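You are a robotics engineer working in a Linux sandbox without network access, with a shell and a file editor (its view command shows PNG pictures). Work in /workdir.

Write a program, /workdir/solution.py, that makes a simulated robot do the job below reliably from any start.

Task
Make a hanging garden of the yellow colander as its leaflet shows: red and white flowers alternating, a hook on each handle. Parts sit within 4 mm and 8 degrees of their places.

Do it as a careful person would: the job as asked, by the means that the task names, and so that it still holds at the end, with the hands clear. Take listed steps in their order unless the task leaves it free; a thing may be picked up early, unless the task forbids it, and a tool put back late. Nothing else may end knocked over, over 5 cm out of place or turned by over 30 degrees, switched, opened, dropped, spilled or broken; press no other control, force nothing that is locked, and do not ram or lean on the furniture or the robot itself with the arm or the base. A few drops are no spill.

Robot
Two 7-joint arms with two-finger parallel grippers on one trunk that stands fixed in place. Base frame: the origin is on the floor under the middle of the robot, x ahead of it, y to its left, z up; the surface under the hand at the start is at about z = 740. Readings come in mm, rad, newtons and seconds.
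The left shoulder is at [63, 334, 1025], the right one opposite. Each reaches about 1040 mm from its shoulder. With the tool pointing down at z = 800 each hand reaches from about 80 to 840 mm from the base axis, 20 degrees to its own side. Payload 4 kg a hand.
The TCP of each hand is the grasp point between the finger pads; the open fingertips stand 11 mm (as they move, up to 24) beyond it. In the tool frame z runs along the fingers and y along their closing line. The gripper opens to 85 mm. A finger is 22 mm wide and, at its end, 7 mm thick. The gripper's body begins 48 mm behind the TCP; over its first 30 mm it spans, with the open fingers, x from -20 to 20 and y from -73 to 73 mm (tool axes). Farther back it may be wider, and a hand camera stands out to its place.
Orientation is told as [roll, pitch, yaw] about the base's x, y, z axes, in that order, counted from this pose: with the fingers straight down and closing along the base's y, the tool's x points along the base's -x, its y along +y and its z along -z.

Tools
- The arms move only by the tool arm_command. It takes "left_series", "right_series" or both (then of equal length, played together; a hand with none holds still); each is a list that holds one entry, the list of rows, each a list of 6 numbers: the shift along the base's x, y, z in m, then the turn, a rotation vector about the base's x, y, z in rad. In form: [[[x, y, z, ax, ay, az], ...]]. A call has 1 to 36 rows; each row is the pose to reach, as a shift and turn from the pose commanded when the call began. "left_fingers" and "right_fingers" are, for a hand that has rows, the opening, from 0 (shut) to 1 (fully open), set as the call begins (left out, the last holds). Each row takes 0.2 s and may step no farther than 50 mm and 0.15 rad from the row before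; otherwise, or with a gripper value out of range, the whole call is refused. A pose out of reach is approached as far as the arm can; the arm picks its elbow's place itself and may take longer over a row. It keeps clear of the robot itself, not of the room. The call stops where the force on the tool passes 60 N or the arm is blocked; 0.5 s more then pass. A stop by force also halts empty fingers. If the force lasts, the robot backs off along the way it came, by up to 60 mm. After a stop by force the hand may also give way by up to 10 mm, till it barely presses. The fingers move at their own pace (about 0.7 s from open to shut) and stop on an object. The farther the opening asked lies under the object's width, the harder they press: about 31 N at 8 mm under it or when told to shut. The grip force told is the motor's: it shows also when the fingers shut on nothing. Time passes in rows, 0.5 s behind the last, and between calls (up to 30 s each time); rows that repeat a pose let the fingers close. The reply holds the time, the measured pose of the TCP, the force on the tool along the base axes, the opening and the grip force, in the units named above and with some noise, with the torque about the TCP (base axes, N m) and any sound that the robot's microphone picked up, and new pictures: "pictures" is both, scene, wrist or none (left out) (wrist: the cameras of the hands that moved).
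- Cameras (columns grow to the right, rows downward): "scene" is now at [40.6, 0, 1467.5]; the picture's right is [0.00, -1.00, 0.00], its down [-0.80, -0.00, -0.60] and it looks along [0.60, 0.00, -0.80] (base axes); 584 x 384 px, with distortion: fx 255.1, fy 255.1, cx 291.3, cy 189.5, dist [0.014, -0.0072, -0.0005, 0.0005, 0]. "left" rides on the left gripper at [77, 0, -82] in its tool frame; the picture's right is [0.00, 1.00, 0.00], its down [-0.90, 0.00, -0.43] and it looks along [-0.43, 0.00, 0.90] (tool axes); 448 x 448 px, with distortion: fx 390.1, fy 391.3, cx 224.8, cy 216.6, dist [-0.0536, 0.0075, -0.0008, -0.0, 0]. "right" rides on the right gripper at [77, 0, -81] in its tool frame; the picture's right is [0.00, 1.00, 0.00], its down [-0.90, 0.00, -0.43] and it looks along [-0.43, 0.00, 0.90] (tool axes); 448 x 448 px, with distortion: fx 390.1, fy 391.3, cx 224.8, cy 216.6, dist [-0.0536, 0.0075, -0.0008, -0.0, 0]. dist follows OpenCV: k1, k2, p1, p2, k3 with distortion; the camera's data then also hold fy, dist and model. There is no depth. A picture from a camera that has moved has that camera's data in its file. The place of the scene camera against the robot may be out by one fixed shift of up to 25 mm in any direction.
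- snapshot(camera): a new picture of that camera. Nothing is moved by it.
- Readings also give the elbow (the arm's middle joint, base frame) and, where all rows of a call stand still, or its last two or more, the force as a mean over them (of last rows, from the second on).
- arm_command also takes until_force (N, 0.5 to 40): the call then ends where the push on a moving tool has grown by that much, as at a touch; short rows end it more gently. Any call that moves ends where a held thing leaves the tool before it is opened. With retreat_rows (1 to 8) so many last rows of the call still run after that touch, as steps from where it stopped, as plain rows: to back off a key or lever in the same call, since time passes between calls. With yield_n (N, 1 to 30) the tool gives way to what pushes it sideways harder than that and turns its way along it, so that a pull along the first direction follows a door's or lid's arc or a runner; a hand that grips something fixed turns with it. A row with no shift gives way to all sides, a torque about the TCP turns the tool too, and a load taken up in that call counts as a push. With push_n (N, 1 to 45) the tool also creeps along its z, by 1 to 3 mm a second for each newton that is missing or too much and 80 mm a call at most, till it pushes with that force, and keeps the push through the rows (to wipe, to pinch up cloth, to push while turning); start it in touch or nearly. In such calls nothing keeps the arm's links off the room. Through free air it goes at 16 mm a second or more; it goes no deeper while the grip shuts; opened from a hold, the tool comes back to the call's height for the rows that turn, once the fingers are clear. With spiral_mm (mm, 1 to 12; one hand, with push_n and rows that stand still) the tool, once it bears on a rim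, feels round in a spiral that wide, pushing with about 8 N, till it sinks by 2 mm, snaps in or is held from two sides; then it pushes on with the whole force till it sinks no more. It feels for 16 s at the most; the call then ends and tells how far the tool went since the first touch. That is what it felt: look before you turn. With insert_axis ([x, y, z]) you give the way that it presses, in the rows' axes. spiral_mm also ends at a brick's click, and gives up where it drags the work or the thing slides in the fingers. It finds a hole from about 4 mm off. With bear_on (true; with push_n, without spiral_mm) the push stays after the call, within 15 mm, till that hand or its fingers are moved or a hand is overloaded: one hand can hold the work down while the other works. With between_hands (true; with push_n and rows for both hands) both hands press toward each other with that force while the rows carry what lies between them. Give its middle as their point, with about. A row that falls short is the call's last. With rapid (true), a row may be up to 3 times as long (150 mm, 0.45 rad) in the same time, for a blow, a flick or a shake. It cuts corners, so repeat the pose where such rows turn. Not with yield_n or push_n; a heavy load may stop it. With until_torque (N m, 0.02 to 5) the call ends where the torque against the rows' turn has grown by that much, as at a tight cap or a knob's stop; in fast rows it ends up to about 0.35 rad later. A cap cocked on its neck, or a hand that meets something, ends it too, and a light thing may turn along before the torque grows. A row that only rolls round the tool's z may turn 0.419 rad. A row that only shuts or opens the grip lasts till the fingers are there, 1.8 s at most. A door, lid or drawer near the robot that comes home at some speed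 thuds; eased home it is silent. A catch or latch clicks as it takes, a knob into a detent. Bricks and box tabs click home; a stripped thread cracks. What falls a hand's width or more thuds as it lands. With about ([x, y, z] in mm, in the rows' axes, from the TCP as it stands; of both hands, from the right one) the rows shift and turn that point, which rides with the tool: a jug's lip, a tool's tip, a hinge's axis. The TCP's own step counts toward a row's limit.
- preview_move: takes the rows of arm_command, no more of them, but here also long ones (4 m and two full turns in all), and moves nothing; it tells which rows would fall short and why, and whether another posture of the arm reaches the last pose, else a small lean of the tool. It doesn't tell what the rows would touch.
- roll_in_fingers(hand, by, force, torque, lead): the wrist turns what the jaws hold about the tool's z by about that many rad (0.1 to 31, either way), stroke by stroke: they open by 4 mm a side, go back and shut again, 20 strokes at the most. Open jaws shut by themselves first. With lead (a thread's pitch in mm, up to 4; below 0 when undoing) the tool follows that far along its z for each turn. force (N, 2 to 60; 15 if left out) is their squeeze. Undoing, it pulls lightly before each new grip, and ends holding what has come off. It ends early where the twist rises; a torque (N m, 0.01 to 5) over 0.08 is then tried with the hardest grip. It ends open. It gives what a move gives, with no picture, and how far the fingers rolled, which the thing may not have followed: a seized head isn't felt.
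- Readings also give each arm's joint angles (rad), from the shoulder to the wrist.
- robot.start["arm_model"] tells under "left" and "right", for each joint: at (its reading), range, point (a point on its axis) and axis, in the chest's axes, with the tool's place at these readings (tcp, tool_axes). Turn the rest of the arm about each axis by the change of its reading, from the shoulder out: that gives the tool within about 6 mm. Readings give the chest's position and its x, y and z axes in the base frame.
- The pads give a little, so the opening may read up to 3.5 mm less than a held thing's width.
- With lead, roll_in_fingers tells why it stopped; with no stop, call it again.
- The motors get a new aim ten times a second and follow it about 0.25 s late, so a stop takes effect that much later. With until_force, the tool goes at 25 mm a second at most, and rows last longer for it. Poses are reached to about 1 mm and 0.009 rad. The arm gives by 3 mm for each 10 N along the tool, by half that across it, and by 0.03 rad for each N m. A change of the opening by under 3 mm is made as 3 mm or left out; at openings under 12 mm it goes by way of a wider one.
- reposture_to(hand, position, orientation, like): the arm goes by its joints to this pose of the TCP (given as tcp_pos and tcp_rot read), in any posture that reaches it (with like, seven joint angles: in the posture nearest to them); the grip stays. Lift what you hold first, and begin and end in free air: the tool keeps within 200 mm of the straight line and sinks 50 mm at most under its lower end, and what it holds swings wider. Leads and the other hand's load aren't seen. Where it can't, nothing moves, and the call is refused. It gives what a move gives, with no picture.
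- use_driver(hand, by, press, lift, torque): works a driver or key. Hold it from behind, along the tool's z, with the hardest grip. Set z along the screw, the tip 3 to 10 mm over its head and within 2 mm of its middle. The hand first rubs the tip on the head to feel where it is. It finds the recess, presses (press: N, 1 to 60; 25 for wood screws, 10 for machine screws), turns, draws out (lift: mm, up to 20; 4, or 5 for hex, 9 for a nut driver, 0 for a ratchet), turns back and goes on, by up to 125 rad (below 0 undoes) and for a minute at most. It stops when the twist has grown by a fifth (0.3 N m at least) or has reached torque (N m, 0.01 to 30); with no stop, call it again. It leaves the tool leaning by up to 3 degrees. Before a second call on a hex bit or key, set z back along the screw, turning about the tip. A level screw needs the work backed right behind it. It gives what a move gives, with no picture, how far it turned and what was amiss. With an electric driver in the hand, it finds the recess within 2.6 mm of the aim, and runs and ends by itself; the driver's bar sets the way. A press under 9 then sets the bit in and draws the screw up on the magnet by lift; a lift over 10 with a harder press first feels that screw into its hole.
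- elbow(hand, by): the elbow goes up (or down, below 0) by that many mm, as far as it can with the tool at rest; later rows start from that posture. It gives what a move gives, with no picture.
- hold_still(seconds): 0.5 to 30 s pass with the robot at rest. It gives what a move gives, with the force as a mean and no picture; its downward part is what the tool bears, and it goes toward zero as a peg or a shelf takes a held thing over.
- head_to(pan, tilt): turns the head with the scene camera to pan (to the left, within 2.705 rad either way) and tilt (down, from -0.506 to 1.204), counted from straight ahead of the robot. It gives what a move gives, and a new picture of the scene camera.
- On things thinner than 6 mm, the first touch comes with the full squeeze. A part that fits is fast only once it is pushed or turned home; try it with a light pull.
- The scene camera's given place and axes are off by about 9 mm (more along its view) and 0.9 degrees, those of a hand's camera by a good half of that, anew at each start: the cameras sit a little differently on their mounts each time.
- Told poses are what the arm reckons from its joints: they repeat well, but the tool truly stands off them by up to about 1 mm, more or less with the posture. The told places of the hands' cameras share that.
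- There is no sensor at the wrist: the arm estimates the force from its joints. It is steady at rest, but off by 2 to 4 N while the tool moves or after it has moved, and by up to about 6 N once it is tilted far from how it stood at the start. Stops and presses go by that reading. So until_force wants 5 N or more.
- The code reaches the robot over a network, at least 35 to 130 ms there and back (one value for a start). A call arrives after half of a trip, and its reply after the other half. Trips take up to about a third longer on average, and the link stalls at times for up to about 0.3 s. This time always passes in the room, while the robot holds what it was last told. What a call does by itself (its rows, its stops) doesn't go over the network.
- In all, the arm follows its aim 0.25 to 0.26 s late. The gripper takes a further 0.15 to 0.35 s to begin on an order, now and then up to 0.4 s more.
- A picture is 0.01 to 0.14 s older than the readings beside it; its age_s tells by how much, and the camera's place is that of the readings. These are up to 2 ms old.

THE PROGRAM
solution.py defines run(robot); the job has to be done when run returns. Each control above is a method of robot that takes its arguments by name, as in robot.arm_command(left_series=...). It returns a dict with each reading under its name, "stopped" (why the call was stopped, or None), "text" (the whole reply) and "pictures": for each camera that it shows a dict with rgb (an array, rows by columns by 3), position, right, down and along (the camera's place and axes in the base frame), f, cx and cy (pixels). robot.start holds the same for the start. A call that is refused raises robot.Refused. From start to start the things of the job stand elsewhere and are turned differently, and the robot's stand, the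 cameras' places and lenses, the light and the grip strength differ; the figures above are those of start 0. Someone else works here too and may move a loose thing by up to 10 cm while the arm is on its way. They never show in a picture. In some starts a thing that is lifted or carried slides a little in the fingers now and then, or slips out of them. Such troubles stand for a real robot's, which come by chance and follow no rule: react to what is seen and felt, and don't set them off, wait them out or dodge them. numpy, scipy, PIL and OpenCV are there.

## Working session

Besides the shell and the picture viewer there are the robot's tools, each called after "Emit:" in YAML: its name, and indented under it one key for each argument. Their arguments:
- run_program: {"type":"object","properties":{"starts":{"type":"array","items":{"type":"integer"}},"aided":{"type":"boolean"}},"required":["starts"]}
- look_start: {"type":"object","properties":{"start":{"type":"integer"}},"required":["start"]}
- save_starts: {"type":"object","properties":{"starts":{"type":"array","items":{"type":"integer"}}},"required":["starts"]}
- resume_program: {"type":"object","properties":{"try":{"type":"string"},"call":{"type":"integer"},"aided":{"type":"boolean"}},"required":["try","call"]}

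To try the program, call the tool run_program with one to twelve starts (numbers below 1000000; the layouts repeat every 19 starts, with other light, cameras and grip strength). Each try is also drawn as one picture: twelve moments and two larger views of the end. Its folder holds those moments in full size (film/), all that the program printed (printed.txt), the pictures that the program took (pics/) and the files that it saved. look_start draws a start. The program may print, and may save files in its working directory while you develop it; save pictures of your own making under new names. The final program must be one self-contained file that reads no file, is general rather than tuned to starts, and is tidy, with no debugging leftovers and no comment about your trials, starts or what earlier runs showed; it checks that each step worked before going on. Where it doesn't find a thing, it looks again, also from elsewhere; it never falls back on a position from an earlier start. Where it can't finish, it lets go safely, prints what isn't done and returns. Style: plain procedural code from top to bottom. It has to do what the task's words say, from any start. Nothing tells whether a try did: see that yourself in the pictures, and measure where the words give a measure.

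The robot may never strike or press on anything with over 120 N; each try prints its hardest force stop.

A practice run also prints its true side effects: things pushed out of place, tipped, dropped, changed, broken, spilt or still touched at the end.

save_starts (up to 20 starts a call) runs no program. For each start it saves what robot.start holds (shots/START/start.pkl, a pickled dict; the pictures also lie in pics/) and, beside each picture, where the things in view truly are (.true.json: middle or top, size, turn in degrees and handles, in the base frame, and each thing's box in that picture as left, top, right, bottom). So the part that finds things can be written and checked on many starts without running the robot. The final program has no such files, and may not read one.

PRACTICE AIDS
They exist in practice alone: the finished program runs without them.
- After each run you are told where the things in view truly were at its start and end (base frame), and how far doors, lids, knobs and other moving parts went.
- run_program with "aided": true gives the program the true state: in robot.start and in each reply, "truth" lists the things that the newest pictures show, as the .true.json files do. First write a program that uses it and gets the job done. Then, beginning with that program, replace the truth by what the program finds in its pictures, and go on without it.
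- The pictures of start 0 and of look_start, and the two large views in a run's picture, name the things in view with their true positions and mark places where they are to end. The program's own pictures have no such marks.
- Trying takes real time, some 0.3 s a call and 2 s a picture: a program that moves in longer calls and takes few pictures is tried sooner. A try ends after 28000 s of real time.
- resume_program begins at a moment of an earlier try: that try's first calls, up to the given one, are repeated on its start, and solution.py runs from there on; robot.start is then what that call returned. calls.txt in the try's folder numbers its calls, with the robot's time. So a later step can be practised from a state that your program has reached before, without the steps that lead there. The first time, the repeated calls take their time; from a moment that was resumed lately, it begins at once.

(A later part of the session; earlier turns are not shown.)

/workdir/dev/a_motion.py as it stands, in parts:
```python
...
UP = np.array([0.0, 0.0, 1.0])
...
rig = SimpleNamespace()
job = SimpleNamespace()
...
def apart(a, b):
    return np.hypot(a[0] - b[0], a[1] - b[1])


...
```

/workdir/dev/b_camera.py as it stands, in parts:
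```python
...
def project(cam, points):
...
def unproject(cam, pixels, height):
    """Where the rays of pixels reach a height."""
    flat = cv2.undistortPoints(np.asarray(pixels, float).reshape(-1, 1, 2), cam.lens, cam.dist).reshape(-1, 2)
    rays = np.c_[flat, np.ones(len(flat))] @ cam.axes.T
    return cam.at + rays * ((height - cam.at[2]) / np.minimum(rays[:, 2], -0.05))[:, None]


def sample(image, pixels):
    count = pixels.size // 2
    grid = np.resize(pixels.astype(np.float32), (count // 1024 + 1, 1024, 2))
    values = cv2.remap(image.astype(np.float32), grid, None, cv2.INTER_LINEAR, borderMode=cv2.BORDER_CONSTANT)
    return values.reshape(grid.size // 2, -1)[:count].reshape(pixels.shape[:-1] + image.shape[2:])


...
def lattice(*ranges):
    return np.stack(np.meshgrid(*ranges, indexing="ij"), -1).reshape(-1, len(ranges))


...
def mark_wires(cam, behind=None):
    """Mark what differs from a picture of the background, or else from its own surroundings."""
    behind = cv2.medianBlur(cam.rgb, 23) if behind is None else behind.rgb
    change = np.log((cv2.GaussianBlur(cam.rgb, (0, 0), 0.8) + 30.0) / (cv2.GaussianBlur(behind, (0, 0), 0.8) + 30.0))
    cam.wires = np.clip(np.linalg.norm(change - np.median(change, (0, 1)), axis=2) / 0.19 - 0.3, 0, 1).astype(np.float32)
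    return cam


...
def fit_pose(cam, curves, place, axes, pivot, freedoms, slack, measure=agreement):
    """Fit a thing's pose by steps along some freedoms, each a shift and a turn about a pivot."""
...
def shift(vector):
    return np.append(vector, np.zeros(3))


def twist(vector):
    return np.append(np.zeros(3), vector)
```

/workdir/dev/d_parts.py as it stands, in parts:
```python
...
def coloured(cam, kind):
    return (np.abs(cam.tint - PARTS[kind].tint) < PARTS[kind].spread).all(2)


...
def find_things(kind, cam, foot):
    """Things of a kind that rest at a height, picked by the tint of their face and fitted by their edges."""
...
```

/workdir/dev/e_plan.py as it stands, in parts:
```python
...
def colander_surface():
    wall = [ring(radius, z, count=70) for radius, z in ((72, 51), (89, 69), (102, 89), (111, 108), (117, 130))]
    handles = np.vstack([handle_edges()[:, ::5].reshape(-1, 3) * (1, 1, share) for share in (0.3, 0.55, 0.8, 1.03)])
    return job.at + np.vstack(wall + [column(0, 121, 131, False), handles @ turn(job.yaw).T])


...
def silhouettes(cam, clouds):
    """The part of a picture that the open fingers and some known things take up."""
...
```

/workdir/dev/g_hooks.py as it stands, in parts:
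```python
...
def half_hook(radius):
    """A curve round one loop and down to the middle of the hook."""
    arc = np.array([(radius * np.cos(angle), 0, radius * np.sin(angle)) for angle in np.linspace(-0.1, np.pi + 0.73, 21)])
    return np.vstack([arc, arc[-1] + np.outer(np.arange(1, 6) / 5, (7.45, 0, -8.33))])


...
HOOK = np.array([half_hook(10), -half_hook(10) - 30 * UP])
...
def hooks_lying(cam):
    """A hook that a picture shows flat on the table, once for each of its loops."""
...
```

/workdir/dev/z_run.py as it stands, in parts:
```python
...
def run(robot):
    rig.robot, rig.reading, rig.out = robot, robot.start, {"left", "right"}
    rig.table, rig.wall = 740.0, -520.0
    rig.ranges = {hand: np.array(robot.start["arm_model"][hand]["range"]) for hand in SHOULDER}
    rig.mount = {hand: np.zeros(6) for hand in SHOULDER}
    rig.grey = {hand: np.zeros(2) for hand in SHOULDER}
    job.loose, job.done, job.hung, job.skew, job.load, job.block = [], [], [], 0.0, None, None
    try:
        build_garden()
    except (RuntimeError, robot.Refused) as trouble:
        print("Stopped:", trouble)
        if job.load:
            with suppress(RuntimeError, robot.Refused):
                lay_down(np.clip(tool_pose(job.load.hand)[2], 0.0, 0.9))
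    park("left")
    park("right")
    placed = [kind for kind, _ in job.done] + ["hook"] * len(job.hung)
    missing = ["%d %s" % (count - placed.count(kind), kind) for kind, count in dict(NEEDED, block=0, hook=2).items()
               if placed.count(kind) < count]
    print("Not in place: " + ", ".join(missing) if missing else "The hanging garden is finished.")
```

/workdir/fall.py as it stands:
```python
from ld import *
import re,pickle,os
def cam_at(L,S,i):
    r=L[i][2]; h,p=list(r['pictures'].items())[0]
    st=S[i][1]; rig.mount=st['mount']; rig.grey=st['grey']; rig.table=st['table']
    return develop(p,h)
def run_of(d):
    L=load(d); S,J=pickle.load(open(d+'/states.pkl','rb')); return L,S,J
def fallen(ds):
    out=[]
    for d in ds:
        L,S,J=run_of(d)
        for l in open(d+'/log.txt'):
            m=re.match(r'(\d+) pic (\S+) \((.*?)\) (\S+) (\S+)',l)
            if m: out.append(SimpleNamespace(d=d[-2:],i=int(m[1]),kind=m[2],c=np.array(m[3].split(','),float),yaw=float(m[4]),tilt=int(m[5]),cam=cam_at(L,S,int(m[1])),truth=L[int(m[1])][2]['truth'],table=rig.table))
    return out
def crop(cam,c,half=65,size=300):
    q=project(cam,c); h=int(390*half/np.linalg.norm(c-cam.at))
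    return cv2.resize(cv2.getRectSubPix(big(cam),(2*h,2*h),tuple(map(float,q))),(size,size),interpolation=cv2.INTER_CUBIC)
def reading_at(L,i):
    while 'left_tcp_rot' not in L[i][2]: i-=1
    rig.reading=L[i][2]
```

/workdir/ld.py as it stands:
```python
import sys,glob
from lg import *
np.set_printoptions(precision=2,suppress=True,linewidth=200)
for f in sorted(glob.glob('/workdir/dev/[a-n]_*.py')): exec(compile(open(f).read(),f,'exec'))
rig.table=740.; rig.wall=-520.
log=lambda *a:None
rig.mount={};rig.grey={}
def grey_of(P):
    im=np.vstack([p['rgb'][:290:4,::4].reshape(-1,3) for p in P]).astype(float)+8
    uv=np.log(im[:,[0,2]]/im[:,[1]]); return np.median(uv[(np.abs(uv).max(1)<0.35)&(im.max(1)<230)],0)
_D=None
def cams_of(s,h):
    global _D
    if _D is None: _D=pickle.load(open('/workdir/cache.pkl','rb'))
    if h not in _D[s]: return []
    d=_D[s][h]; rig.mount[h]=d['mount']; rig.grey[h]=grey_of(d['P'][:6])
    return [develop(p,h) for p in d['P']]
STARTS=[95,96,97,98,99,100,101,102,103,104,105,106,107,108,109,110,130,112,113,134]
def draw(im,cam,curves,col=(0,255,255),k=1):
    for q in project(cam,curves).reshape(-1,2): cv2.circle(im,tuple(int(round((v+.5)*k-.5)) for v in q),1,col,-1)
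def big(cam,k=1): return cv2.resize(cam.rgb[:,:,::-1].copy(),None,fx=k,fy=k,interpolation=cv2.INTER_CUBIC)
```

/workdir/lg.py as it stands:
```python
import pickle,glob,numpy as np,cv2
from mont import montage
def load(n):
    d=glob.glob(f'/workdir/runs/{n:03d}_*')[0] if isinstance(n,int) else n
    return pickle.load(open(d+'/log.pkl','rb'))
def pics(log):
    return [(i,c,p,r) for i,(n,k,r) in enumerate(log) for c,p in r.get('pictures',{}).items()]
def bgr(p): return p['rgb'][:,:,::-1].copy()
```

```bash
cd /workdir; echo S5; awk '$1>170' runs/028_start5/log.txt | cut -c1-190 | head -70
```

```text
S5
174   held 0 False T[-0.7 -0.5 0.5] yaw 97 tilt 0
174   garden [-0.2 -0.7] 0.00 0.26
178   held 0 False T[0.2 0.1 0.5] yaw 97 tilt 0
178   garden [-0.2 0.0] -0.10 0.15
182   down [0.8 -0.4 -0.4] None (-0.60, 0.90, 4.50)
186   garden [-0.1 -0.3] -0.19 0.26
186   seated [1.0 -0.7 0.2] 0.00 0.57 0.40 T[0.1 -0.4 0.7] yaw 97 tilt 0
186 pot 4 [747.0 -143.5] left [330.0 280.0] 0.45 0.45 25.83 44.97 327.10
191   seen ([0.9 -0.6 0.0], 0.62)
193   close [-0.1 -0.2 0.0] 0.54 T[-0.8 0.3 0.7] yaw -108 tilt 0
197   grip 54.70 29.30 [0.3 0.1 0.5]
202   held 0 False T[0.6 0.5 1.1] yaw -157 tilt 0
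202   garden [0.5 -0.5] -0.26 0.42
204   held 0 False T[0.1 0.7 0.6] yaw -157 tilt 0
204   garden [0.3 -0.5] -0.17 0.39
207   down [-0.1 -0.4 -0.2] None (0.60, 1.20, 6.80)
211   garden [0.1 -0.5] -0.19 0.42
211   seated [0.1 0.9 0.1] 0.00 0.57 0.30 T[0.2 1.1 0.7] yaw -157 tilt 0
211 pot 2 [420.0 -263.2] right [10.0 310.0] 0.30 0.30 25.98 45.86 368.40
219   seen ([-0.2 -0.3 0.0], 0.58)
221   close [-0.1 0.1 0.0] 0.46 T[0.3 -0.6 0.7] yaw -166 tilt 0
225   grip 54.00 29.70 [0.7 -0.0 0.5]
227 STOP arm_command stopped in row 1 (right hand): the held thing left the tool; the commanded pose is now the measured one
228   held 0 False T[27.7 16.6 -69.8] yaw -156 tilt 75
228   LOST pot 46.00
233   looked (right, 420.05, -263.18, 0.18, 0.44) ((pot, [913.7 -344.5], 0.73), (pot, [602.1 -200.3], 0.68), (lying pot, [454.9 -230.6], 0.75), (pot, [519.6 -333.0], 0.78))
233 lying pot 2 [454.9 -230.6] right [48.0 0.0] -0.05 1.27 24.80 19.28 401.00
238   seen ([-1.5 0.0 0.0], 0.44)
240   close [-0.1 -0.4 0.0] 0.36 T[-9.3 -13.0 -16.3] yaw 175 tilt 76
244   grip 55.90 26.10 [-0.3 0.1 0.0]
245   lay down [390.0 -260.0 785.4] 5.59 1.27
249   held 19 False T[-20.3 16.4 -38.3] yaw 124 tilt 1
252   laid [0.0 -0.1 114.0] None
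259   looked (right, 390.00, -260.00, 0.21, 0.44) ((pot, [913.7 -344.5], 0.73), (lying pot, [469.5 -212.9], 0.58), (pot, [602.3 -200.5], 0.67), (pot, [519.7 -333.5], 0.77))
259 lying pot 2 [469.5 -212.9] right [12.0 0.0] -0.25 1.07 14.00 8.48 456.70
264   seen None
267   looked (right, 469.47, -212.87, 0.28, 0.44) ((pot, [913.7 -344.5], 0.73), (lying pot, [468.9 -212.8], 0.64), (pot, [601.3 -200.3], 0.72), (pot, [518.9 -333.3], 0.79))
267 lying pot 2 [468.9 -212.8] right [12.0 0.0] -0.45 0.87 13.88 8.36 469.70
272   seen None
275   looked (right, 468.85, -212.76, 0.28, 0.44) ((pot, [913.7 -344.5], 0.73), (lying pot, [468.9 -212.9], 0.65), (pot, [601.4 -200.5], 0.72), (pot, [519.4 -333.6], 0.80))
275 lying pot 2 [468.9 -212.9] right [371.0 0.0] -0.35 0.97 13.95 8.43 482.50
280   seen None
283   looked (right, 468.93, -212.94, 0.28, 0.44) ((pot, [913.7 -344.5], 0.73), (lying pot, [469.0 -212.9], 0.64), (pot, [601.2 -200.3], 0.70), (pot, [519.2 -333.4], 0.81))
283 lying pot 2 [469.0 -212.9] right [11.0 0.0] -0.25 1.07 13.92 8.40 495.10
288   seen None
291   looked (right, 469.02, -212.90, 0.28, 0.44) ((pot, [913.7 -344.5], 0.73), (lying pot, [469.0 -213.1], 0.64), (pot, [601.8 -200.4], 0.72), (pot, [519.2 -333.5], 0.81))
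291 lying pot 2 [469.0 -213.1] right [11.0 0.0] -0.25 1.07 14.12 8.60 507.40
296   seen None
299   looked (right, 469.05, -213.12, 0.28, 0.44) ((pot, [913.7 -344.5], 0.73), (lying pot, [469.1 -213.2], 0.64), (pot, [601.6 -200.5], 0.74), (pot, [519.2 -333.7], 0.77))
299 lying pot 2 [469.1 -213.2] right [11.0 0.0] -0.25 1.07 14.25 8.73 519.80
304   seen None
307   looked (right, 469.07, -213.21, 0.28, 0.44) ((pot, [913.7 -344.5], 0.73), (lying pot, [469.0 -212.8], 0.62), (pot, [601.4 -200.3], 0.73), (pot, [519.2 -333.3], 0.84))
307 lying pot 2 [469.0 -212.8] right [11.0 0.0] -0.45 0.87 13.86 8.34 532.20
312   seen None
315   looked (right, 468.98, -212.81, 0.28, 0.44) ((pot, [913.7 -344.5], 0.73), (lying pot, [469.0 -212.6], 0.64), (pot, [601.6 -200.1], 0.73), (pot, [519.3 -333.0], 0.81))
315 lying pot 2 [469.0 -212.6] right [11.0 0.0] -0.45 0.87 13.85 8.33 545.20
320   seen None
323   looked (right, 468.98, -212.62, 0.28, 0.44) ((pot, [913.7 -344.5], 0.73), (lying pot, [468.7 -212.7], 0.61), (pot, [601.1 -200.5], 0.72), (pot, [518.9 -333.3], 0.81))
323 lying pot 2 [468.7 -212.7] right [11.0 0.0] -0.45 0.87 13.88 8.36 558.30
328   seen None
331   looked (right, 468.73, -212.74, 0.28, 0.44) ((pot, [913.7 -344.5], 0.73), (lying pot, [468.6 -212.9], 0.63), (pot, [601.2 -200.7], 0.73), (pot, [519.2 -333.5], 0.82))
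331 lying pot 2 [468.6 -212.9] right [11.0 0.0] -0.45 0.87 13.86 8.34 571.50
336   seen None
```

```bash
cd /workdir; echo S2; grep -nE 'drain|garden|STOP|LOST' runs/028_start2/log.txt | awk '{print}' | cut -c1-120 | head -12;  sed -n '/block/,$p' runs/028_start2/log.txt | tail -n +2 | awk '$1>540'| cut -c1-170 | head -70
```

```text
S2
8:125   drain ([0.2 0.1 -0.9], 0.00)
10:128   drain ([-0.3 0.4 -1.5], 0.22)
12:135   drain ([-0.2 -0.3 -1.0], 0.01)
19:153   drain ([-0.1 0.4 -0.9], 0.01)
21:157   drain None
29:183   garden [-3.3 -0.8] 1.43 0.18
31:185   garden [0.1 0.0] -0.78 0.31
33:192   garden [-0.6 -0.5] -0.10 0.31
40:207   garden [-0.1 -0.9] 0.19 0.21
42:209   garden [-0.9 -0.4] -0.10 0.14
44:215   garden [0.5 -0.6] 0.00 0.28
51:234   garden [-1.1 -1.2] -0.86 0.24
541   held 97 False T[-0.1 0.6 0.2] yaw -119 tilt 0
541   garden [-0.2 1.3] 0.50 0.25
543   held 2691 False T[-0.1 -0.5 0.1] yaw -119 tilt 0
543   garden [-0.6 0.6] 0.61 0.17
545   down [0.1 0.0 -0.2] None (0.50, -0.70, 2.30)
549   garden [-0.5 1.0] -0.76 0.27
549   seated [0.3 -1.2 0.0] -0.00 0.58 0.31 T[1.0 -0.7 0.6] yaw -119 tilt 0
558   block right 1.15 ((kind, block), (at, [734.3 -283.6 739.4]), (yaw, 1.71), (score, 0.53))
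558   slot [0.9 -2.4 29.9] -0.01 (0.63, 0.50) T[1.0 0.4 -41.4] yaw -81 tilt 3
558   slot [1.5 0.8 30.0] 0.02 (0.47, 0.30) T[-7.7 64.8 -41.4] yaw -81 tilt 3
558 hook 0 right 0.10 [-15.5 0.0 21.0] 876.00
563   close [-1.1 -0.3 0.0] 0.47
568   lift [0.6 0.0 0.1] None
570   hook grip 4.00
571   showing [491.0 -156.3 1103.1] (0.00, 0.20) ([480.0 -84.8 1069.1], -1.57, 1.45)
585   shown [-0.7 0.0 2.2] [-0.0 1.0 0.0] (0.64, 0.42) T[0.6 0.2 -0.5] yaw 0 tilt 7
593   handle [-0.8 0.5 0.0] 0.52 T[1.8 0.7 0.6] yaw 5 tilt 0
596   handle [-0.1 -2.0 0.0] 0.30 T[1.9 2.7 0.6] yaw 5 tilt 0
600   in None (1.80, 2.50, -1.70)
601   in None (1.10, 0.70, 0.60)
602   in None (0.20, 1.70, -1.10)
608   handle [-5.1 3.5 0.0] 0.09 T[-14.1 -5.7 0.6] yaw 8 tilt 0
608   hung [-0.0 -6.5 0.0] 0.08 T[24.6 15.4 -79.1] yaw -85 tilt 90
614   handle [-3.3 1.6 0.0] 0.06 T[-15.9 -3.8 0.6] yaw 8 tilt 0
614   hung [0.0 0.5 0.0] 0.13 T[24.6 15.4 -79.1] yaw -85 tilt 90
616   handle [0.2 -0.6 0.0] 0.07 T[-19.4 -1.7 0.6] yaw 8 tilt 0
616   hung [-0.0 -0.3 0.0] 0.19 T[24.6 15.4 -79.1] yaw -85 tilt 90
618   handle [0.1 -1.4 0.0] 0.05 T[-19.3 -0.9 0.6] yaw 8 tilt 0
618   hung [-0.0 -1.0 0.0] 0.13 T[24.6 15.4 -79.1] yaw -85 tilt 90
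625   block right 1.15 ((kind, block), (at, [734.8 -283.7 739.4]), (yaw, 1.71), (score, 0.59))
625   slot [-22.5 -0.8 18.4] -0.91 (0.18, 0.20) T[-73.4 341.5 -44.4] yaw -85 tilt 90
625   slot [0.7 0.7 30.0] -0.00 (0.45, 0.32) T[-82.1 405.9 -44.4] yaw -85 tilt 90
625 hook 0 right 0.10 [-15.5 0.0 21.0] 1002.50
630   close [-1.1 1.5 0.0] 0.51
635   lift [-0.0 -0.4 -0.4] None
637   hook grip 4.00
638   showing [491.0 -155.7 1103.1] (0.00, 0.20) ([480.0 -84.3 1069.1], -1.57, 1.45)
652   shown [-0.7 -0.0 2.4] [-0.0 0.3 0.0] (0.66, 0.43) T none
660   handle [0.5 -0.1 0.0] 0.05 T[-19.7 -2.2 0.6] yaw 8 tilt 0
666   garden [-19.4 -2.7] 2.75 0.39
668   garden [-0.5 -0.3] 2.21 0.39
674   handle [-1.0 0.2 0.0] 0.55 T[1.4 0.4 0.6] yaw 8 tilt 0
677   handle [0.1 2.5 0.0] 0.17 T[1.3 -2.1 0.6] yaw 8 tilt 0
681   in None (-1.30, 0.10, 0.00)
682   in None (-0.10, 3.20, -0.40)
683   in None (1.50, 2.20, -0.60)
689   handle [-1.7 -0.6 0.0] 0.50 T[2.1 0.9 0.6] yaw 8 tilt 0
689   hung [-0.0 0.9 0.0] 0.44 T[47.9 9.6 -79.1] yaw -85 tilt 90
694   block right 1.15 ((kind, block), (at, [734.0 -282.4 739.4]), (yaw, 1.70), (score, 0.61))
694   slot [-20.6 3.4 20.3] -0.82 (0.13, 0.10) T[-72.7 340.2 -44.4] yaw -85 tilt 90
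694   slot [-16.8 0.9 24.0] -0.64 (0.25, 0.20) T[-81.3 404.6 -44.4] yaw -85 tilt 90
698   flat hook [722.8 -240.9 741.4] 0.19 2824 T[-65.8 330.9 -1.4] yaw -85 tilt 90
700   flat hook [177.8 3.8 741.4] 0.30 2576 T[479.2 86.2 -1.4] yaw -85 tilt 90
700 hook 1 right 1.57 [0.0 0.0 22.4] 1144.50
704   close [3.4 -1.4 0.0] 0.20
710   block right 1.15 ((kind, block), (at, [734.0 -283.6 739.4]), (yaw, 1.70), (score, 0.61))
710   slot [-17.7 -2.0 23.2] -0.68 (0.18, 0.22) T[-72.7 341.4 -44.4] yaw -85 tilt 90
710   slot [-15.2 1.8 25.0] -0.58 (0.28, 0.25) T[-81.3 405.8 -44.4] yaw -85 tilt 90
714   flat hook [195.7 -55.8 741.4] 0.24 2755 T[461.3 145.8 -1.4] yaw -85 tilt 90
716   flat hook [177.8 4.8 741.4] 0.32 2602 T[479.2 85.2 -1.4] yaw -85 tilt 90
716 hook 1 right 1.57 [0.0 0.0 22.4] 1185.00
722   close [3.4 -1.9 0.0] 0.21
728   block right 1.15 ((kind, block), (at, [734.2 -283.7 739.4]), (yaw, 1.70), (score, 0.68))
728   slot [-21.7 -2.3 19.2] -0.88 (0.18, 0.19) T[-72.8 341.5 -44.4] yaw -85 tilt 90
728   slot [-15.1 2.6 25.0] -0.58 (0.26, 0.22) T[-81.5 405.9 -44.4] yaw -85 tilt 90
732   flat hook [197.2 -106.3 741.4] 0.22 2733 T[459.8 196.3 -1.4] yaw -85 tilt 90
734   flat hook [177.6 4.6 741.4] 0.32 2630 T[479.4 85.4 -1.4] yaw -85 tilt 90
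734 hook 1 right 1.57 [0.0 0.0 22.4] 1226.70
739   close [3.6 -1.4 0.0] 0.21
745   block right 1.15 ((kind, block), (at, [734.0 -282.1 739.4]), (yaw, 1.70), (score, 0.61))
```

```bash
cd /workdir; head -12 runs/028_start2/log.txt | cut -c1-150; python - <<E
from fall import *
L,S,J=run_of('runs/028_start2')
last=None
for i,(n,k,r) in enumerate(L):
    for t in r.get('truth',[]):
        if 'colander' in t['name']:
            c=np.array([*t['centre'],t['yaw']])
            if last is None or np.abs(c-last).max()>1.5: print(i,n,c); last=c
for i in range(592,609):
    n,k,r=L[i]
    if 'right_tcp_pos' in r: print(i,n,r['right_tcp_pos'],r['right_tcp_rot'],r['right_contact_force'],r['right_opening'],r['stopped'],[l for l in r['text'].split('\n') if 'sound' in l])
ims=[cam_at(L,S,i).rgb for i in (585,593,596,608)]
cv2.imwrite('v/a.png',np.hstack(ims)[...,::-1])
E
```

```text
79 colander [497.3 64.5 739.4] 5.10 [1.6 -0.0 0.0]
107 stock -641 ((red, [818.0 -427.0]), (white, [694.0 -473.0]), (pot, [845.0 -268.0]), (block, [732.0 -284.0]), (pot, [697.0 -151.0]), (white, [352.0 
107 pad None [825.9 526.5] left [10.0 330.0] 0.30 0.30 25.84 51.39 214.60
113   seen ([1.3 -0.5 0.0], 0.81)
115   close [0.0 -0.1 0.0] 0.78 T[-0.2 0.1 0.6] yaw -179 tilt 0
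119   grip 43.20 3.80 [0.3 -0.3 0.3]
125   held 22620 22907 T[0.4 -0.3 1.1] yaw 141 tilt 0
125   drain ([0.2 0.1 -0.9], 0.00)
128   held 22782 22907 T[0.9 -0.5 0.3] yaw 141 tilt 0
128   drain ([-0.3 0.4 -1.5], 0.22)
131   down [0.1 0.1 -0.6] None (0.70, 0.00, 1.10)
135   drain ([-0.2 -0.3 -1.0], 0.01)
0 start [566.  83. 805.   4.]
14 arm_command [509.  68. 805.   5.]
15 snapshot [507.  67. 806.   5.]
16 arm_command [498.  65. 805.   5.]
599 arm_command [481.  63. 805.   9.]
601 arm_command [477.  62. 805.   8.]
592 arm_command [624.5, 55.6, 1010.1] [-0.002, 0.082, -3.063] [1.1, 1.9, 0.8] 4.0 None []
594 arm_command [628.7, 50.1, 1011.2] [-0.002, 0.082, -3.063] [0.7, 0.9, 0.5] 4.0 None []
595 arm_command [652.5, 66.9, 929.6] [-0.002, 0.082, -3.063] [1.1, 2.1, 1.5] 4.0 None []
597 arm_command [668.1, 74.8, 919.9] [0.007, 0.094, -3.074] [0.4, -0.3, 6.1] 4.5 None []
598 arm_command [669.2, 76.0, 918.5] [-0.003, 0.093, -3.067] [5.1, -0.2, 10.9] 4.5 None []
599 arm_command [663.1, 79.9, 902.3] [-0.002, 0.066, -3.061] [-0.4, 1.7, -1.7] 4.0 None []
600 arm_command [659.9, 77.8, 902.9] [0.003, 0.075, -3.065] [1.8, 2.5, -1.7] 4.0 None []
601 arm_command [649.3, 76.2, 893.1] [0.002, 0.082, -3.065] [1.1, 0.7, 0.6] 4.0 None []
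602 arm_command [645.6, 75.7, 884.7] [0.002, 0.082, -3.065] [0.2, 1.7, -1.1] 4.0 None []
603 arm_command [645.6, 75.7, 884.9] [0.002, 0.082, -3.065] [0.2, 1.5, -0.7] 18.0 None []
604 arm_command [645.6, 75.7, 884.9] [0.002, 0.082, -3.065] [0.1, 1.6, -0.7] 18.0 None []
605 arm_command [646.9, 75.4, 930.4] [-0.005, 0.082, -3.067] [0.3, 2.0, -1.0] 18.0 None []
606 arm_command [646.9, 75.4, 930.3] [-0.005, 0.082, -3.067] [0.1, 1.8, -0.9] 84.8 None []
607 arm_command [646.9, 75.4, 930.3] [-0.005, 0.082, -3.067] [0.2, 1.8, -1.0] 84.8 None []
```

View /workdir/v/a.png

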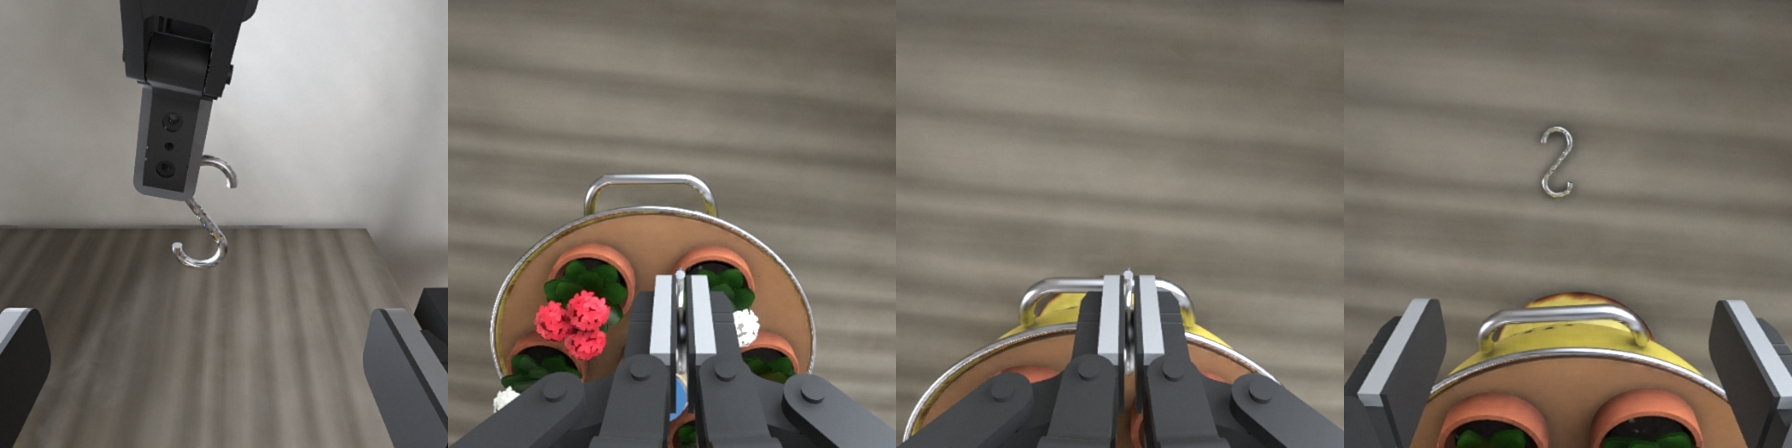

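```bash
cd /workdir; python - <<E
from fall import *
L,S,J=run_of('runs/028_start2')
for i in range(6,19):
    n,k,r=L[i]
    c=[t['centre'] for t in r.get('truth',[]) if 'colander' in t['name']]
    print(i,n,r.get('time_s'),r.get('right_tcp_pos'),r.get('right_tcp_rot'),r.get('right_contact_force'),c)
L,S,J=run_of('runs/028_start4')
for i in list(range(140,172)):
    n,k,r=L[i]
    c=[(t['centre'],t['yaw'],t['tilt']) for t in r.get('truth',[]) if 'disc' in t['name']]
    if n=='snapshot' or i in(142,154): print(i,n,r.get('left_tcp_pos'),r.get('left_tcp_rot'),c)
ims=[cam_at(L,S,i).rgb for i in (114,138,150,161,169)]
cv2.imwrite('v/a.png',cv2.resize(np.hstack(ims),None,fx=.8,fy=.8,interpolation=cv2.INTER_AREA)[...,::-1])
E
```

```text
6 reposture_to 20.4 [470.0, -148.9, 1081.8] [0.002, 0.221, -2.805] [-1.4, 1.0, -1.2] [[566.0, 83.0, 805.0]]
7 reposture_to 22.6 [540.2, 61.1, 1062.6] [0.0, 0.442, -2.457] [-0.2, -0.4, -1.9] [[566.0, 83.0, 805.0]]
8 snapshot None None None None [[566.0, 83.0, 805.0]]
9 reposture_to 28.9 [582.2, 53.3, 1009.8] [-0.002, 0.442, -1.058] [-2.3, 0.2, -0.5] [[566.0, 83.0, 805.0]]
10 arm_command 30.1 [581.9, 53.8, 953.7] [-0.002, 0.442, -1.058] [0.3, 1.0, -0.2] [[566.0, 83.0, 805.0]]
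11 snapshot None None None None [[566.0, 83.0, 805.0]]
12 arm_command 31.2 [581.8, 54.0, 1009.2] [0.004, 0.435, -1.058] [0.6, 1.5, -3.0] [[566.0, 83.0, 805.0]]
13 reposture_to 35.2 [573.9, 108.2, 1010.0] [-0.002, 0.049, -1.96] [0.5, 1.2, -0.6] [[566.0, 83.0, 805.0]]
14 arm_command 36.6 [576.6, 111.1, 933.7] [-0.002, 0.049, -1.958] [0.5, 0.1, -1.4] [[509.0, 68.0, 805.0]]
15 snapshot None None None None [[507.0, 67.0, 806.0]]
16 arm_command 37.9 [573.6, 108.7, 1009.8] [0.004, 0.053, -1.953] [-0.1, -0.5, -1.3] [[498.0, 65.0, 805.0]]
17 reposture_to 43.5 [491.2, 22.2, 1010.1] [-0.002, 0.801, -2.461] [0.2, -0.9, -2.0] [[498.0, 65.0, 805.0]]
18 arm_command 44.9 [491.8, 22.0, 929.5] [0.0, 0.799, -2.452] [0.6, -0.3, -2.3] [[498.0, 65.0, 805.0]]
142 arm_command [475.1, 463.4, 771.2] [0.002, 0.3, -2.792] [([480.0, 466.0, 751.0], 137.0, 0)]
147 snapshot None None [([502.0, 137.0, 919.0], 118.0, 0)]
150 snapshot None None [([502.0, 137.0, 895.0], 119.0, 0)]
154 arm_command [498.1, 136.3, 895.0] [0.005, 0.302, -3.056] [([503.0, 136.0, 875.0], 118.0, 0)]
158 snapshot None None [([503.0, 136.0, 875.0], 118.0, 0)]
161 snapshot None None [([503.0, 136.0, 875.0], 118.0, 0)]
163 snapshot None None [([503.0, 136.0, 875.0], 118.0, 0)]
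169 snapshot None None [([503.0, 136.0, 875.0], 118.0, 0)]
```

View /workdir/v/a.png

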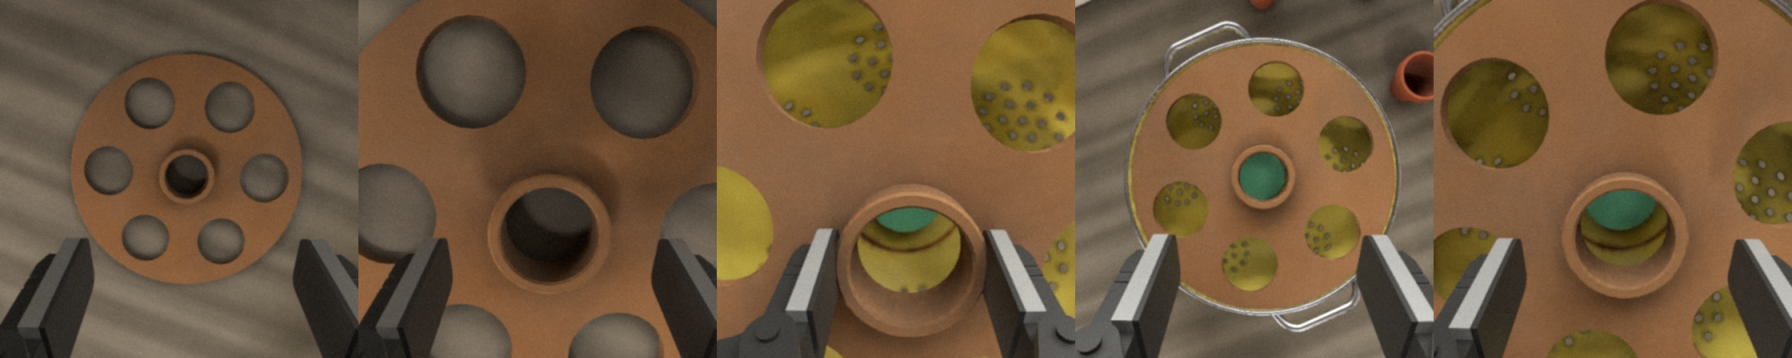

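```bash
cd /workdir; python - <<E
from fall import *
import ld
L,S,J=run_of('runs/028_start5')
for i in range(246,253):
    n,k,r=L[i]
    if n!='snapshot': print(i,n,r['right_tcp_pos'],r['right_joint angles'],r['right_elbow'],r['text'][:260].split('time_s')[0].replace('\n',' '))
print(L[0][2]['arm_model']['right']['range'])
ims=[cam_at(L,S,264).rgb]
L,S,J=run_of('runs/028_start3')
cam=cam_at(L,S,539); ims.append(cam.rgb); m=cam.rgb.copy(); m[coloured(cam,'block')]=(0,255,0); ims.append(m)
L,S,J=run_of('runs/028_start2'); vars(job).update(J); rig.wall=-641
ld.log=lambda *a:print(*a); ld.true=lambda *a:''
for i in (608,614,616,618,700):
    cam=mark_wires(cam_at(L,S,i)); hooks_lying(cam)
ims.append(np.dstack([(cam.wires*255).astype(np.uint8)]*3))
cv2.imwrite('v/a.png',np.hstack(ims)[...,::-1])
E
```

```text
246 arm_command [453.5, -230.6, 1005.3] [0.229, 0.302, -0.045, 1.634, 0.04, 1.246, 0.565] [183.1, -307.1, 1427.0] 
247 reposture_to [390.4, -259.6, 1005.3] [0.454, 0.021, -0.096, 2.063, 0.461, 0.981, -1.491] [70.0, -331.0, 1445.0] 
248 reposture_to [390.3, -259.7, 1005.2] [1.176, 0.478, -0.017, 2.384, 1.19, 1.375, -2.873] [139.0, -153.2, 1397.9] 
250 arm_command [390.0, -260.1, 899.4] [1.646, 0.946, 0.625, 2.424, 1.189, 0.768, -3.063] [40.9, 12.9, 1268.0] 
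251 arm_command [390.0, -260.1, 899.4] [1.646, 0.944, 0.625, 2.424, 1.189, 0.768, -3.063] [40.9, 12.9, 1268.0] 
252 arm_command [390.0, -260.1, 899.4] [1.646, 0.946, 0.625, 2.424, 1.189, 0.768, -3.063] [40.9, 12.9, 1268.0] 
[[-3.05433, 3.05433], [-2.19911, 2.19911], [-3.05433, 3.05433], [0.03491, 2.53073], [-3.05433, 3.05433], [-2.04204, 2.04204], [-3.05433, 3.05433]]
  flat hook [651.43  91.88 741.4 ] 0.26805744 176 
  flat hook [651.54  92.17 741.4 ] 0.30119318 231 
  flat hook [651.83  91.3  741.4 ] 0.34295332 162 
  flat hook [651.13  91.39 741.4 ] 0.32091162 276 
  flat hook [177.83   3.77 741.4 ] 0.30073813 2576 
```

View /workdir/v/a.png

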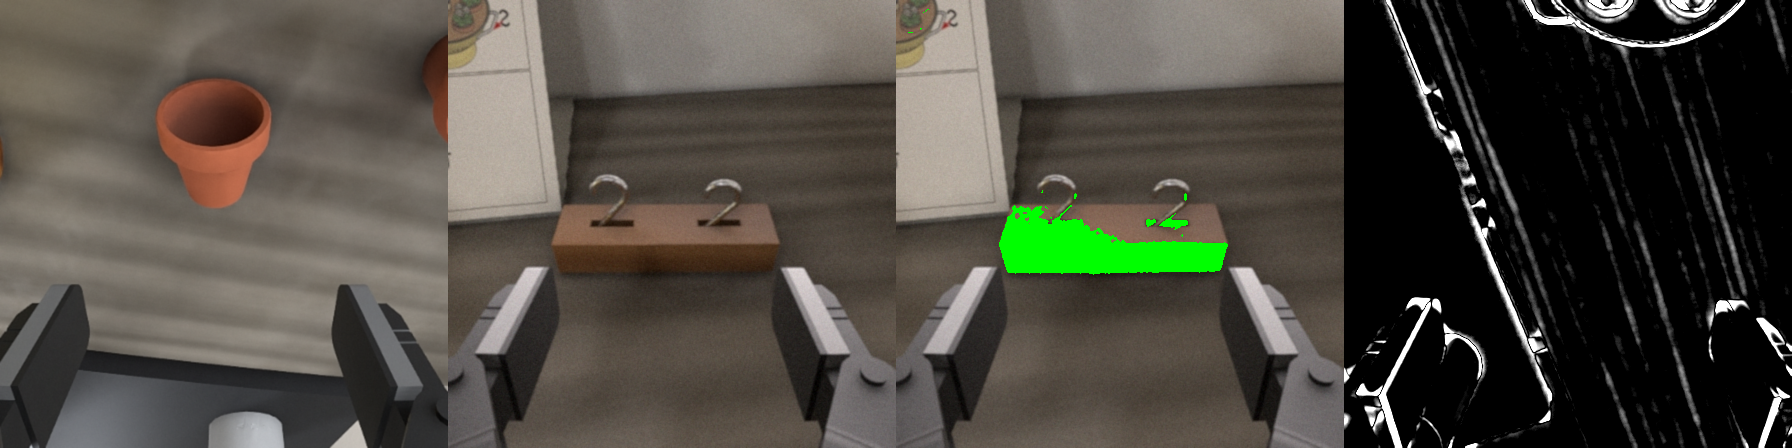

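```bash
cd /workdir; python - <<E
from fall import *
L,S,J=run_of('runs/028_start5'); vars(job).update(J)
for i in (259,264,272,280,288):
    cam=cam_at(L,S,i)
    print(i,[(t.kind,t.at[:2].round(1),round(float(t.yaw),2),round(float(t.score),2)) for k in ('pot','lying pot','upturned pot') for t in find_things(k,cam,rig.table) if apart(t.at,(469,-213))<90], [(t['centre'],t['yaw']) for t in L[i][2]['truth'] if t['tilt']>30])
E
```

```text
259 [('lying pot', array([ 469.5, -212.9]), 0.2, 0.58)] [([453.0, -217.0, 763.0], -68.0)]
264 [] [([453.0, -217.0, 763.0], -68.0)]
272 [] [([453.0, -217.0, 763.0], -68.0)]
280 [] [([453.0, -217.0, 763.0], -68.0)]
288 [] [([453.0, -217.0, 763.0], -68.0)]
```

```bash
cd /workdir; cat > tfh.py <<'E'
from fall import *
def flat(cam,measure,curves,slack=1.5):
    mask=(np.linalg.norm(cam.edges,axis=2)>0)&~silhouettes(cam,[job.leaflet,colander_surface()])
    pixels=np.argwhere(mask)[:,::-1]
    spots=np.unique(np.round(unproject(cam,np.vstack([pixels,[[224,224]]]),rig.table+2)/3),axis=0)*3
    spots=spots[(np.linalg.norm(spots-cam.at,axis=1)<700)&(spots[:,1]>rig.wall+15)]*(1,1,0)+(rig.table+2)*UP
    turns=Rotation.from_euler("ZX",lattice(np.arange(0,np.pi,0.17),[np.pi/2,-np.pi/2]))
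    scores=np.array([measure(cam,spots[:,None,None]+(HOOK+15*UP)[:,::2]@a.T,slack) for a in turns.as_matrix()])
    fr=[shift((1,0,0)),shift((0,1,0)),twist(0.04*UP)]
    fits=[fit_pose(cam,curves,spots[k],turns[t].as_matrix(),spots[k],fr,1.0,measure) for t,k in enumerate(scores.argmax(1))]
    return fits
EDG=np.array([side*(half_hook(r)+15*UP) for r in (8,12) for side in (1,-1)])
if __name__=='__main__':
  L,S,J=run_of('runs/028_start2'); vars(job).update(J); rig.wall=-641
  c=np.array([651.5,91.5,741.4]); ims=[]
  for i in [k for k in S if k>=608]:
    cam=mark_wires(cam_at(L,S,i)); q=project(cam,c)
    vis=(np.abs(q-224)<205).all() and sample(silhouettes(cam,[job.leaflet,colander_surface()]),q[None])[0]<.5
    if not vis and i>722: continue
    o=[]
    for m,cv in ((agreement,EDG),(wire_agreement,HOOK+15*UP)):
        F=flat(cam,m,cv); o.append((round(float(max([f[2] for f in F if apart(f[0],c)<10],default=0)),2),round(float(max([f[2] for f in F if apart(f[0],c)>40],default=0)),2)))
    print(i,vis,int(np.linalg.norm(cam.at-c)),o)
    if (np.abs(q-224)<205).all(): ims.append(crop(cam,c,50,200))
  cv2.imwrite('v/a.png',np.hstack(ims[:9])[...,::-1])
E
python tfh.py
```

```text
608 True 291 [(0.56, 0.0), (0.27, 0.0)]
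614 True 369 [(0.55, 0.0), (0.3, 0.0)]
616 True 369 [(0.51, 0.0), (0.34, 0.0)]
618 True 370 [(0.59, 0.0), (0.32, 0.0)]
625 False 453 [(0.0, 0.34), (0.0, 0.34)]
630 False 545 [(0.0, 0.18), (0.0, 0.39)]
650 False 458 [(0.0, 0.06), (0.0, 0.09)]
652 False 458 [(0.0, 0.31), (0.0, 0.23)]
660 True 368 [(0.55, 0.2), (0.3, 0.17)]
666 False 507 [(0.0, 0.16), (0.0, 0.21)]
668 False 513 [(0.0, 0.3), (0.0, 0.29)]
674 True 366 [(0.59, 0.17), (0.27, 0.0)]
677 True 291 [(0.53, 0.0), (0.29, 0.0)]
689 True 286 [(0.53, 0.0), (0.28, 0.0)]
694 False 454 [(0.0, 0.25), (0.0, 0.35)]
698 False 590 [(0.0, 0.22), (0.0, 0.22)]
700 False 650 [(0.0, 0.32), (0.0, 0.27)]
704 False 441 [(0.0, 0.23), (0.0, 0.22)]
710 False 453 [(0.0, 0.25), (0.0, 0.31)]
714 False 589 [(0.0, 0.19), (0.0, 0.24)]
716 False 649 [(0.0, 0.31), (0.0, 0.28)]
722 False 441 [(0.0, 0.22), (0.0, 0.21)]
```

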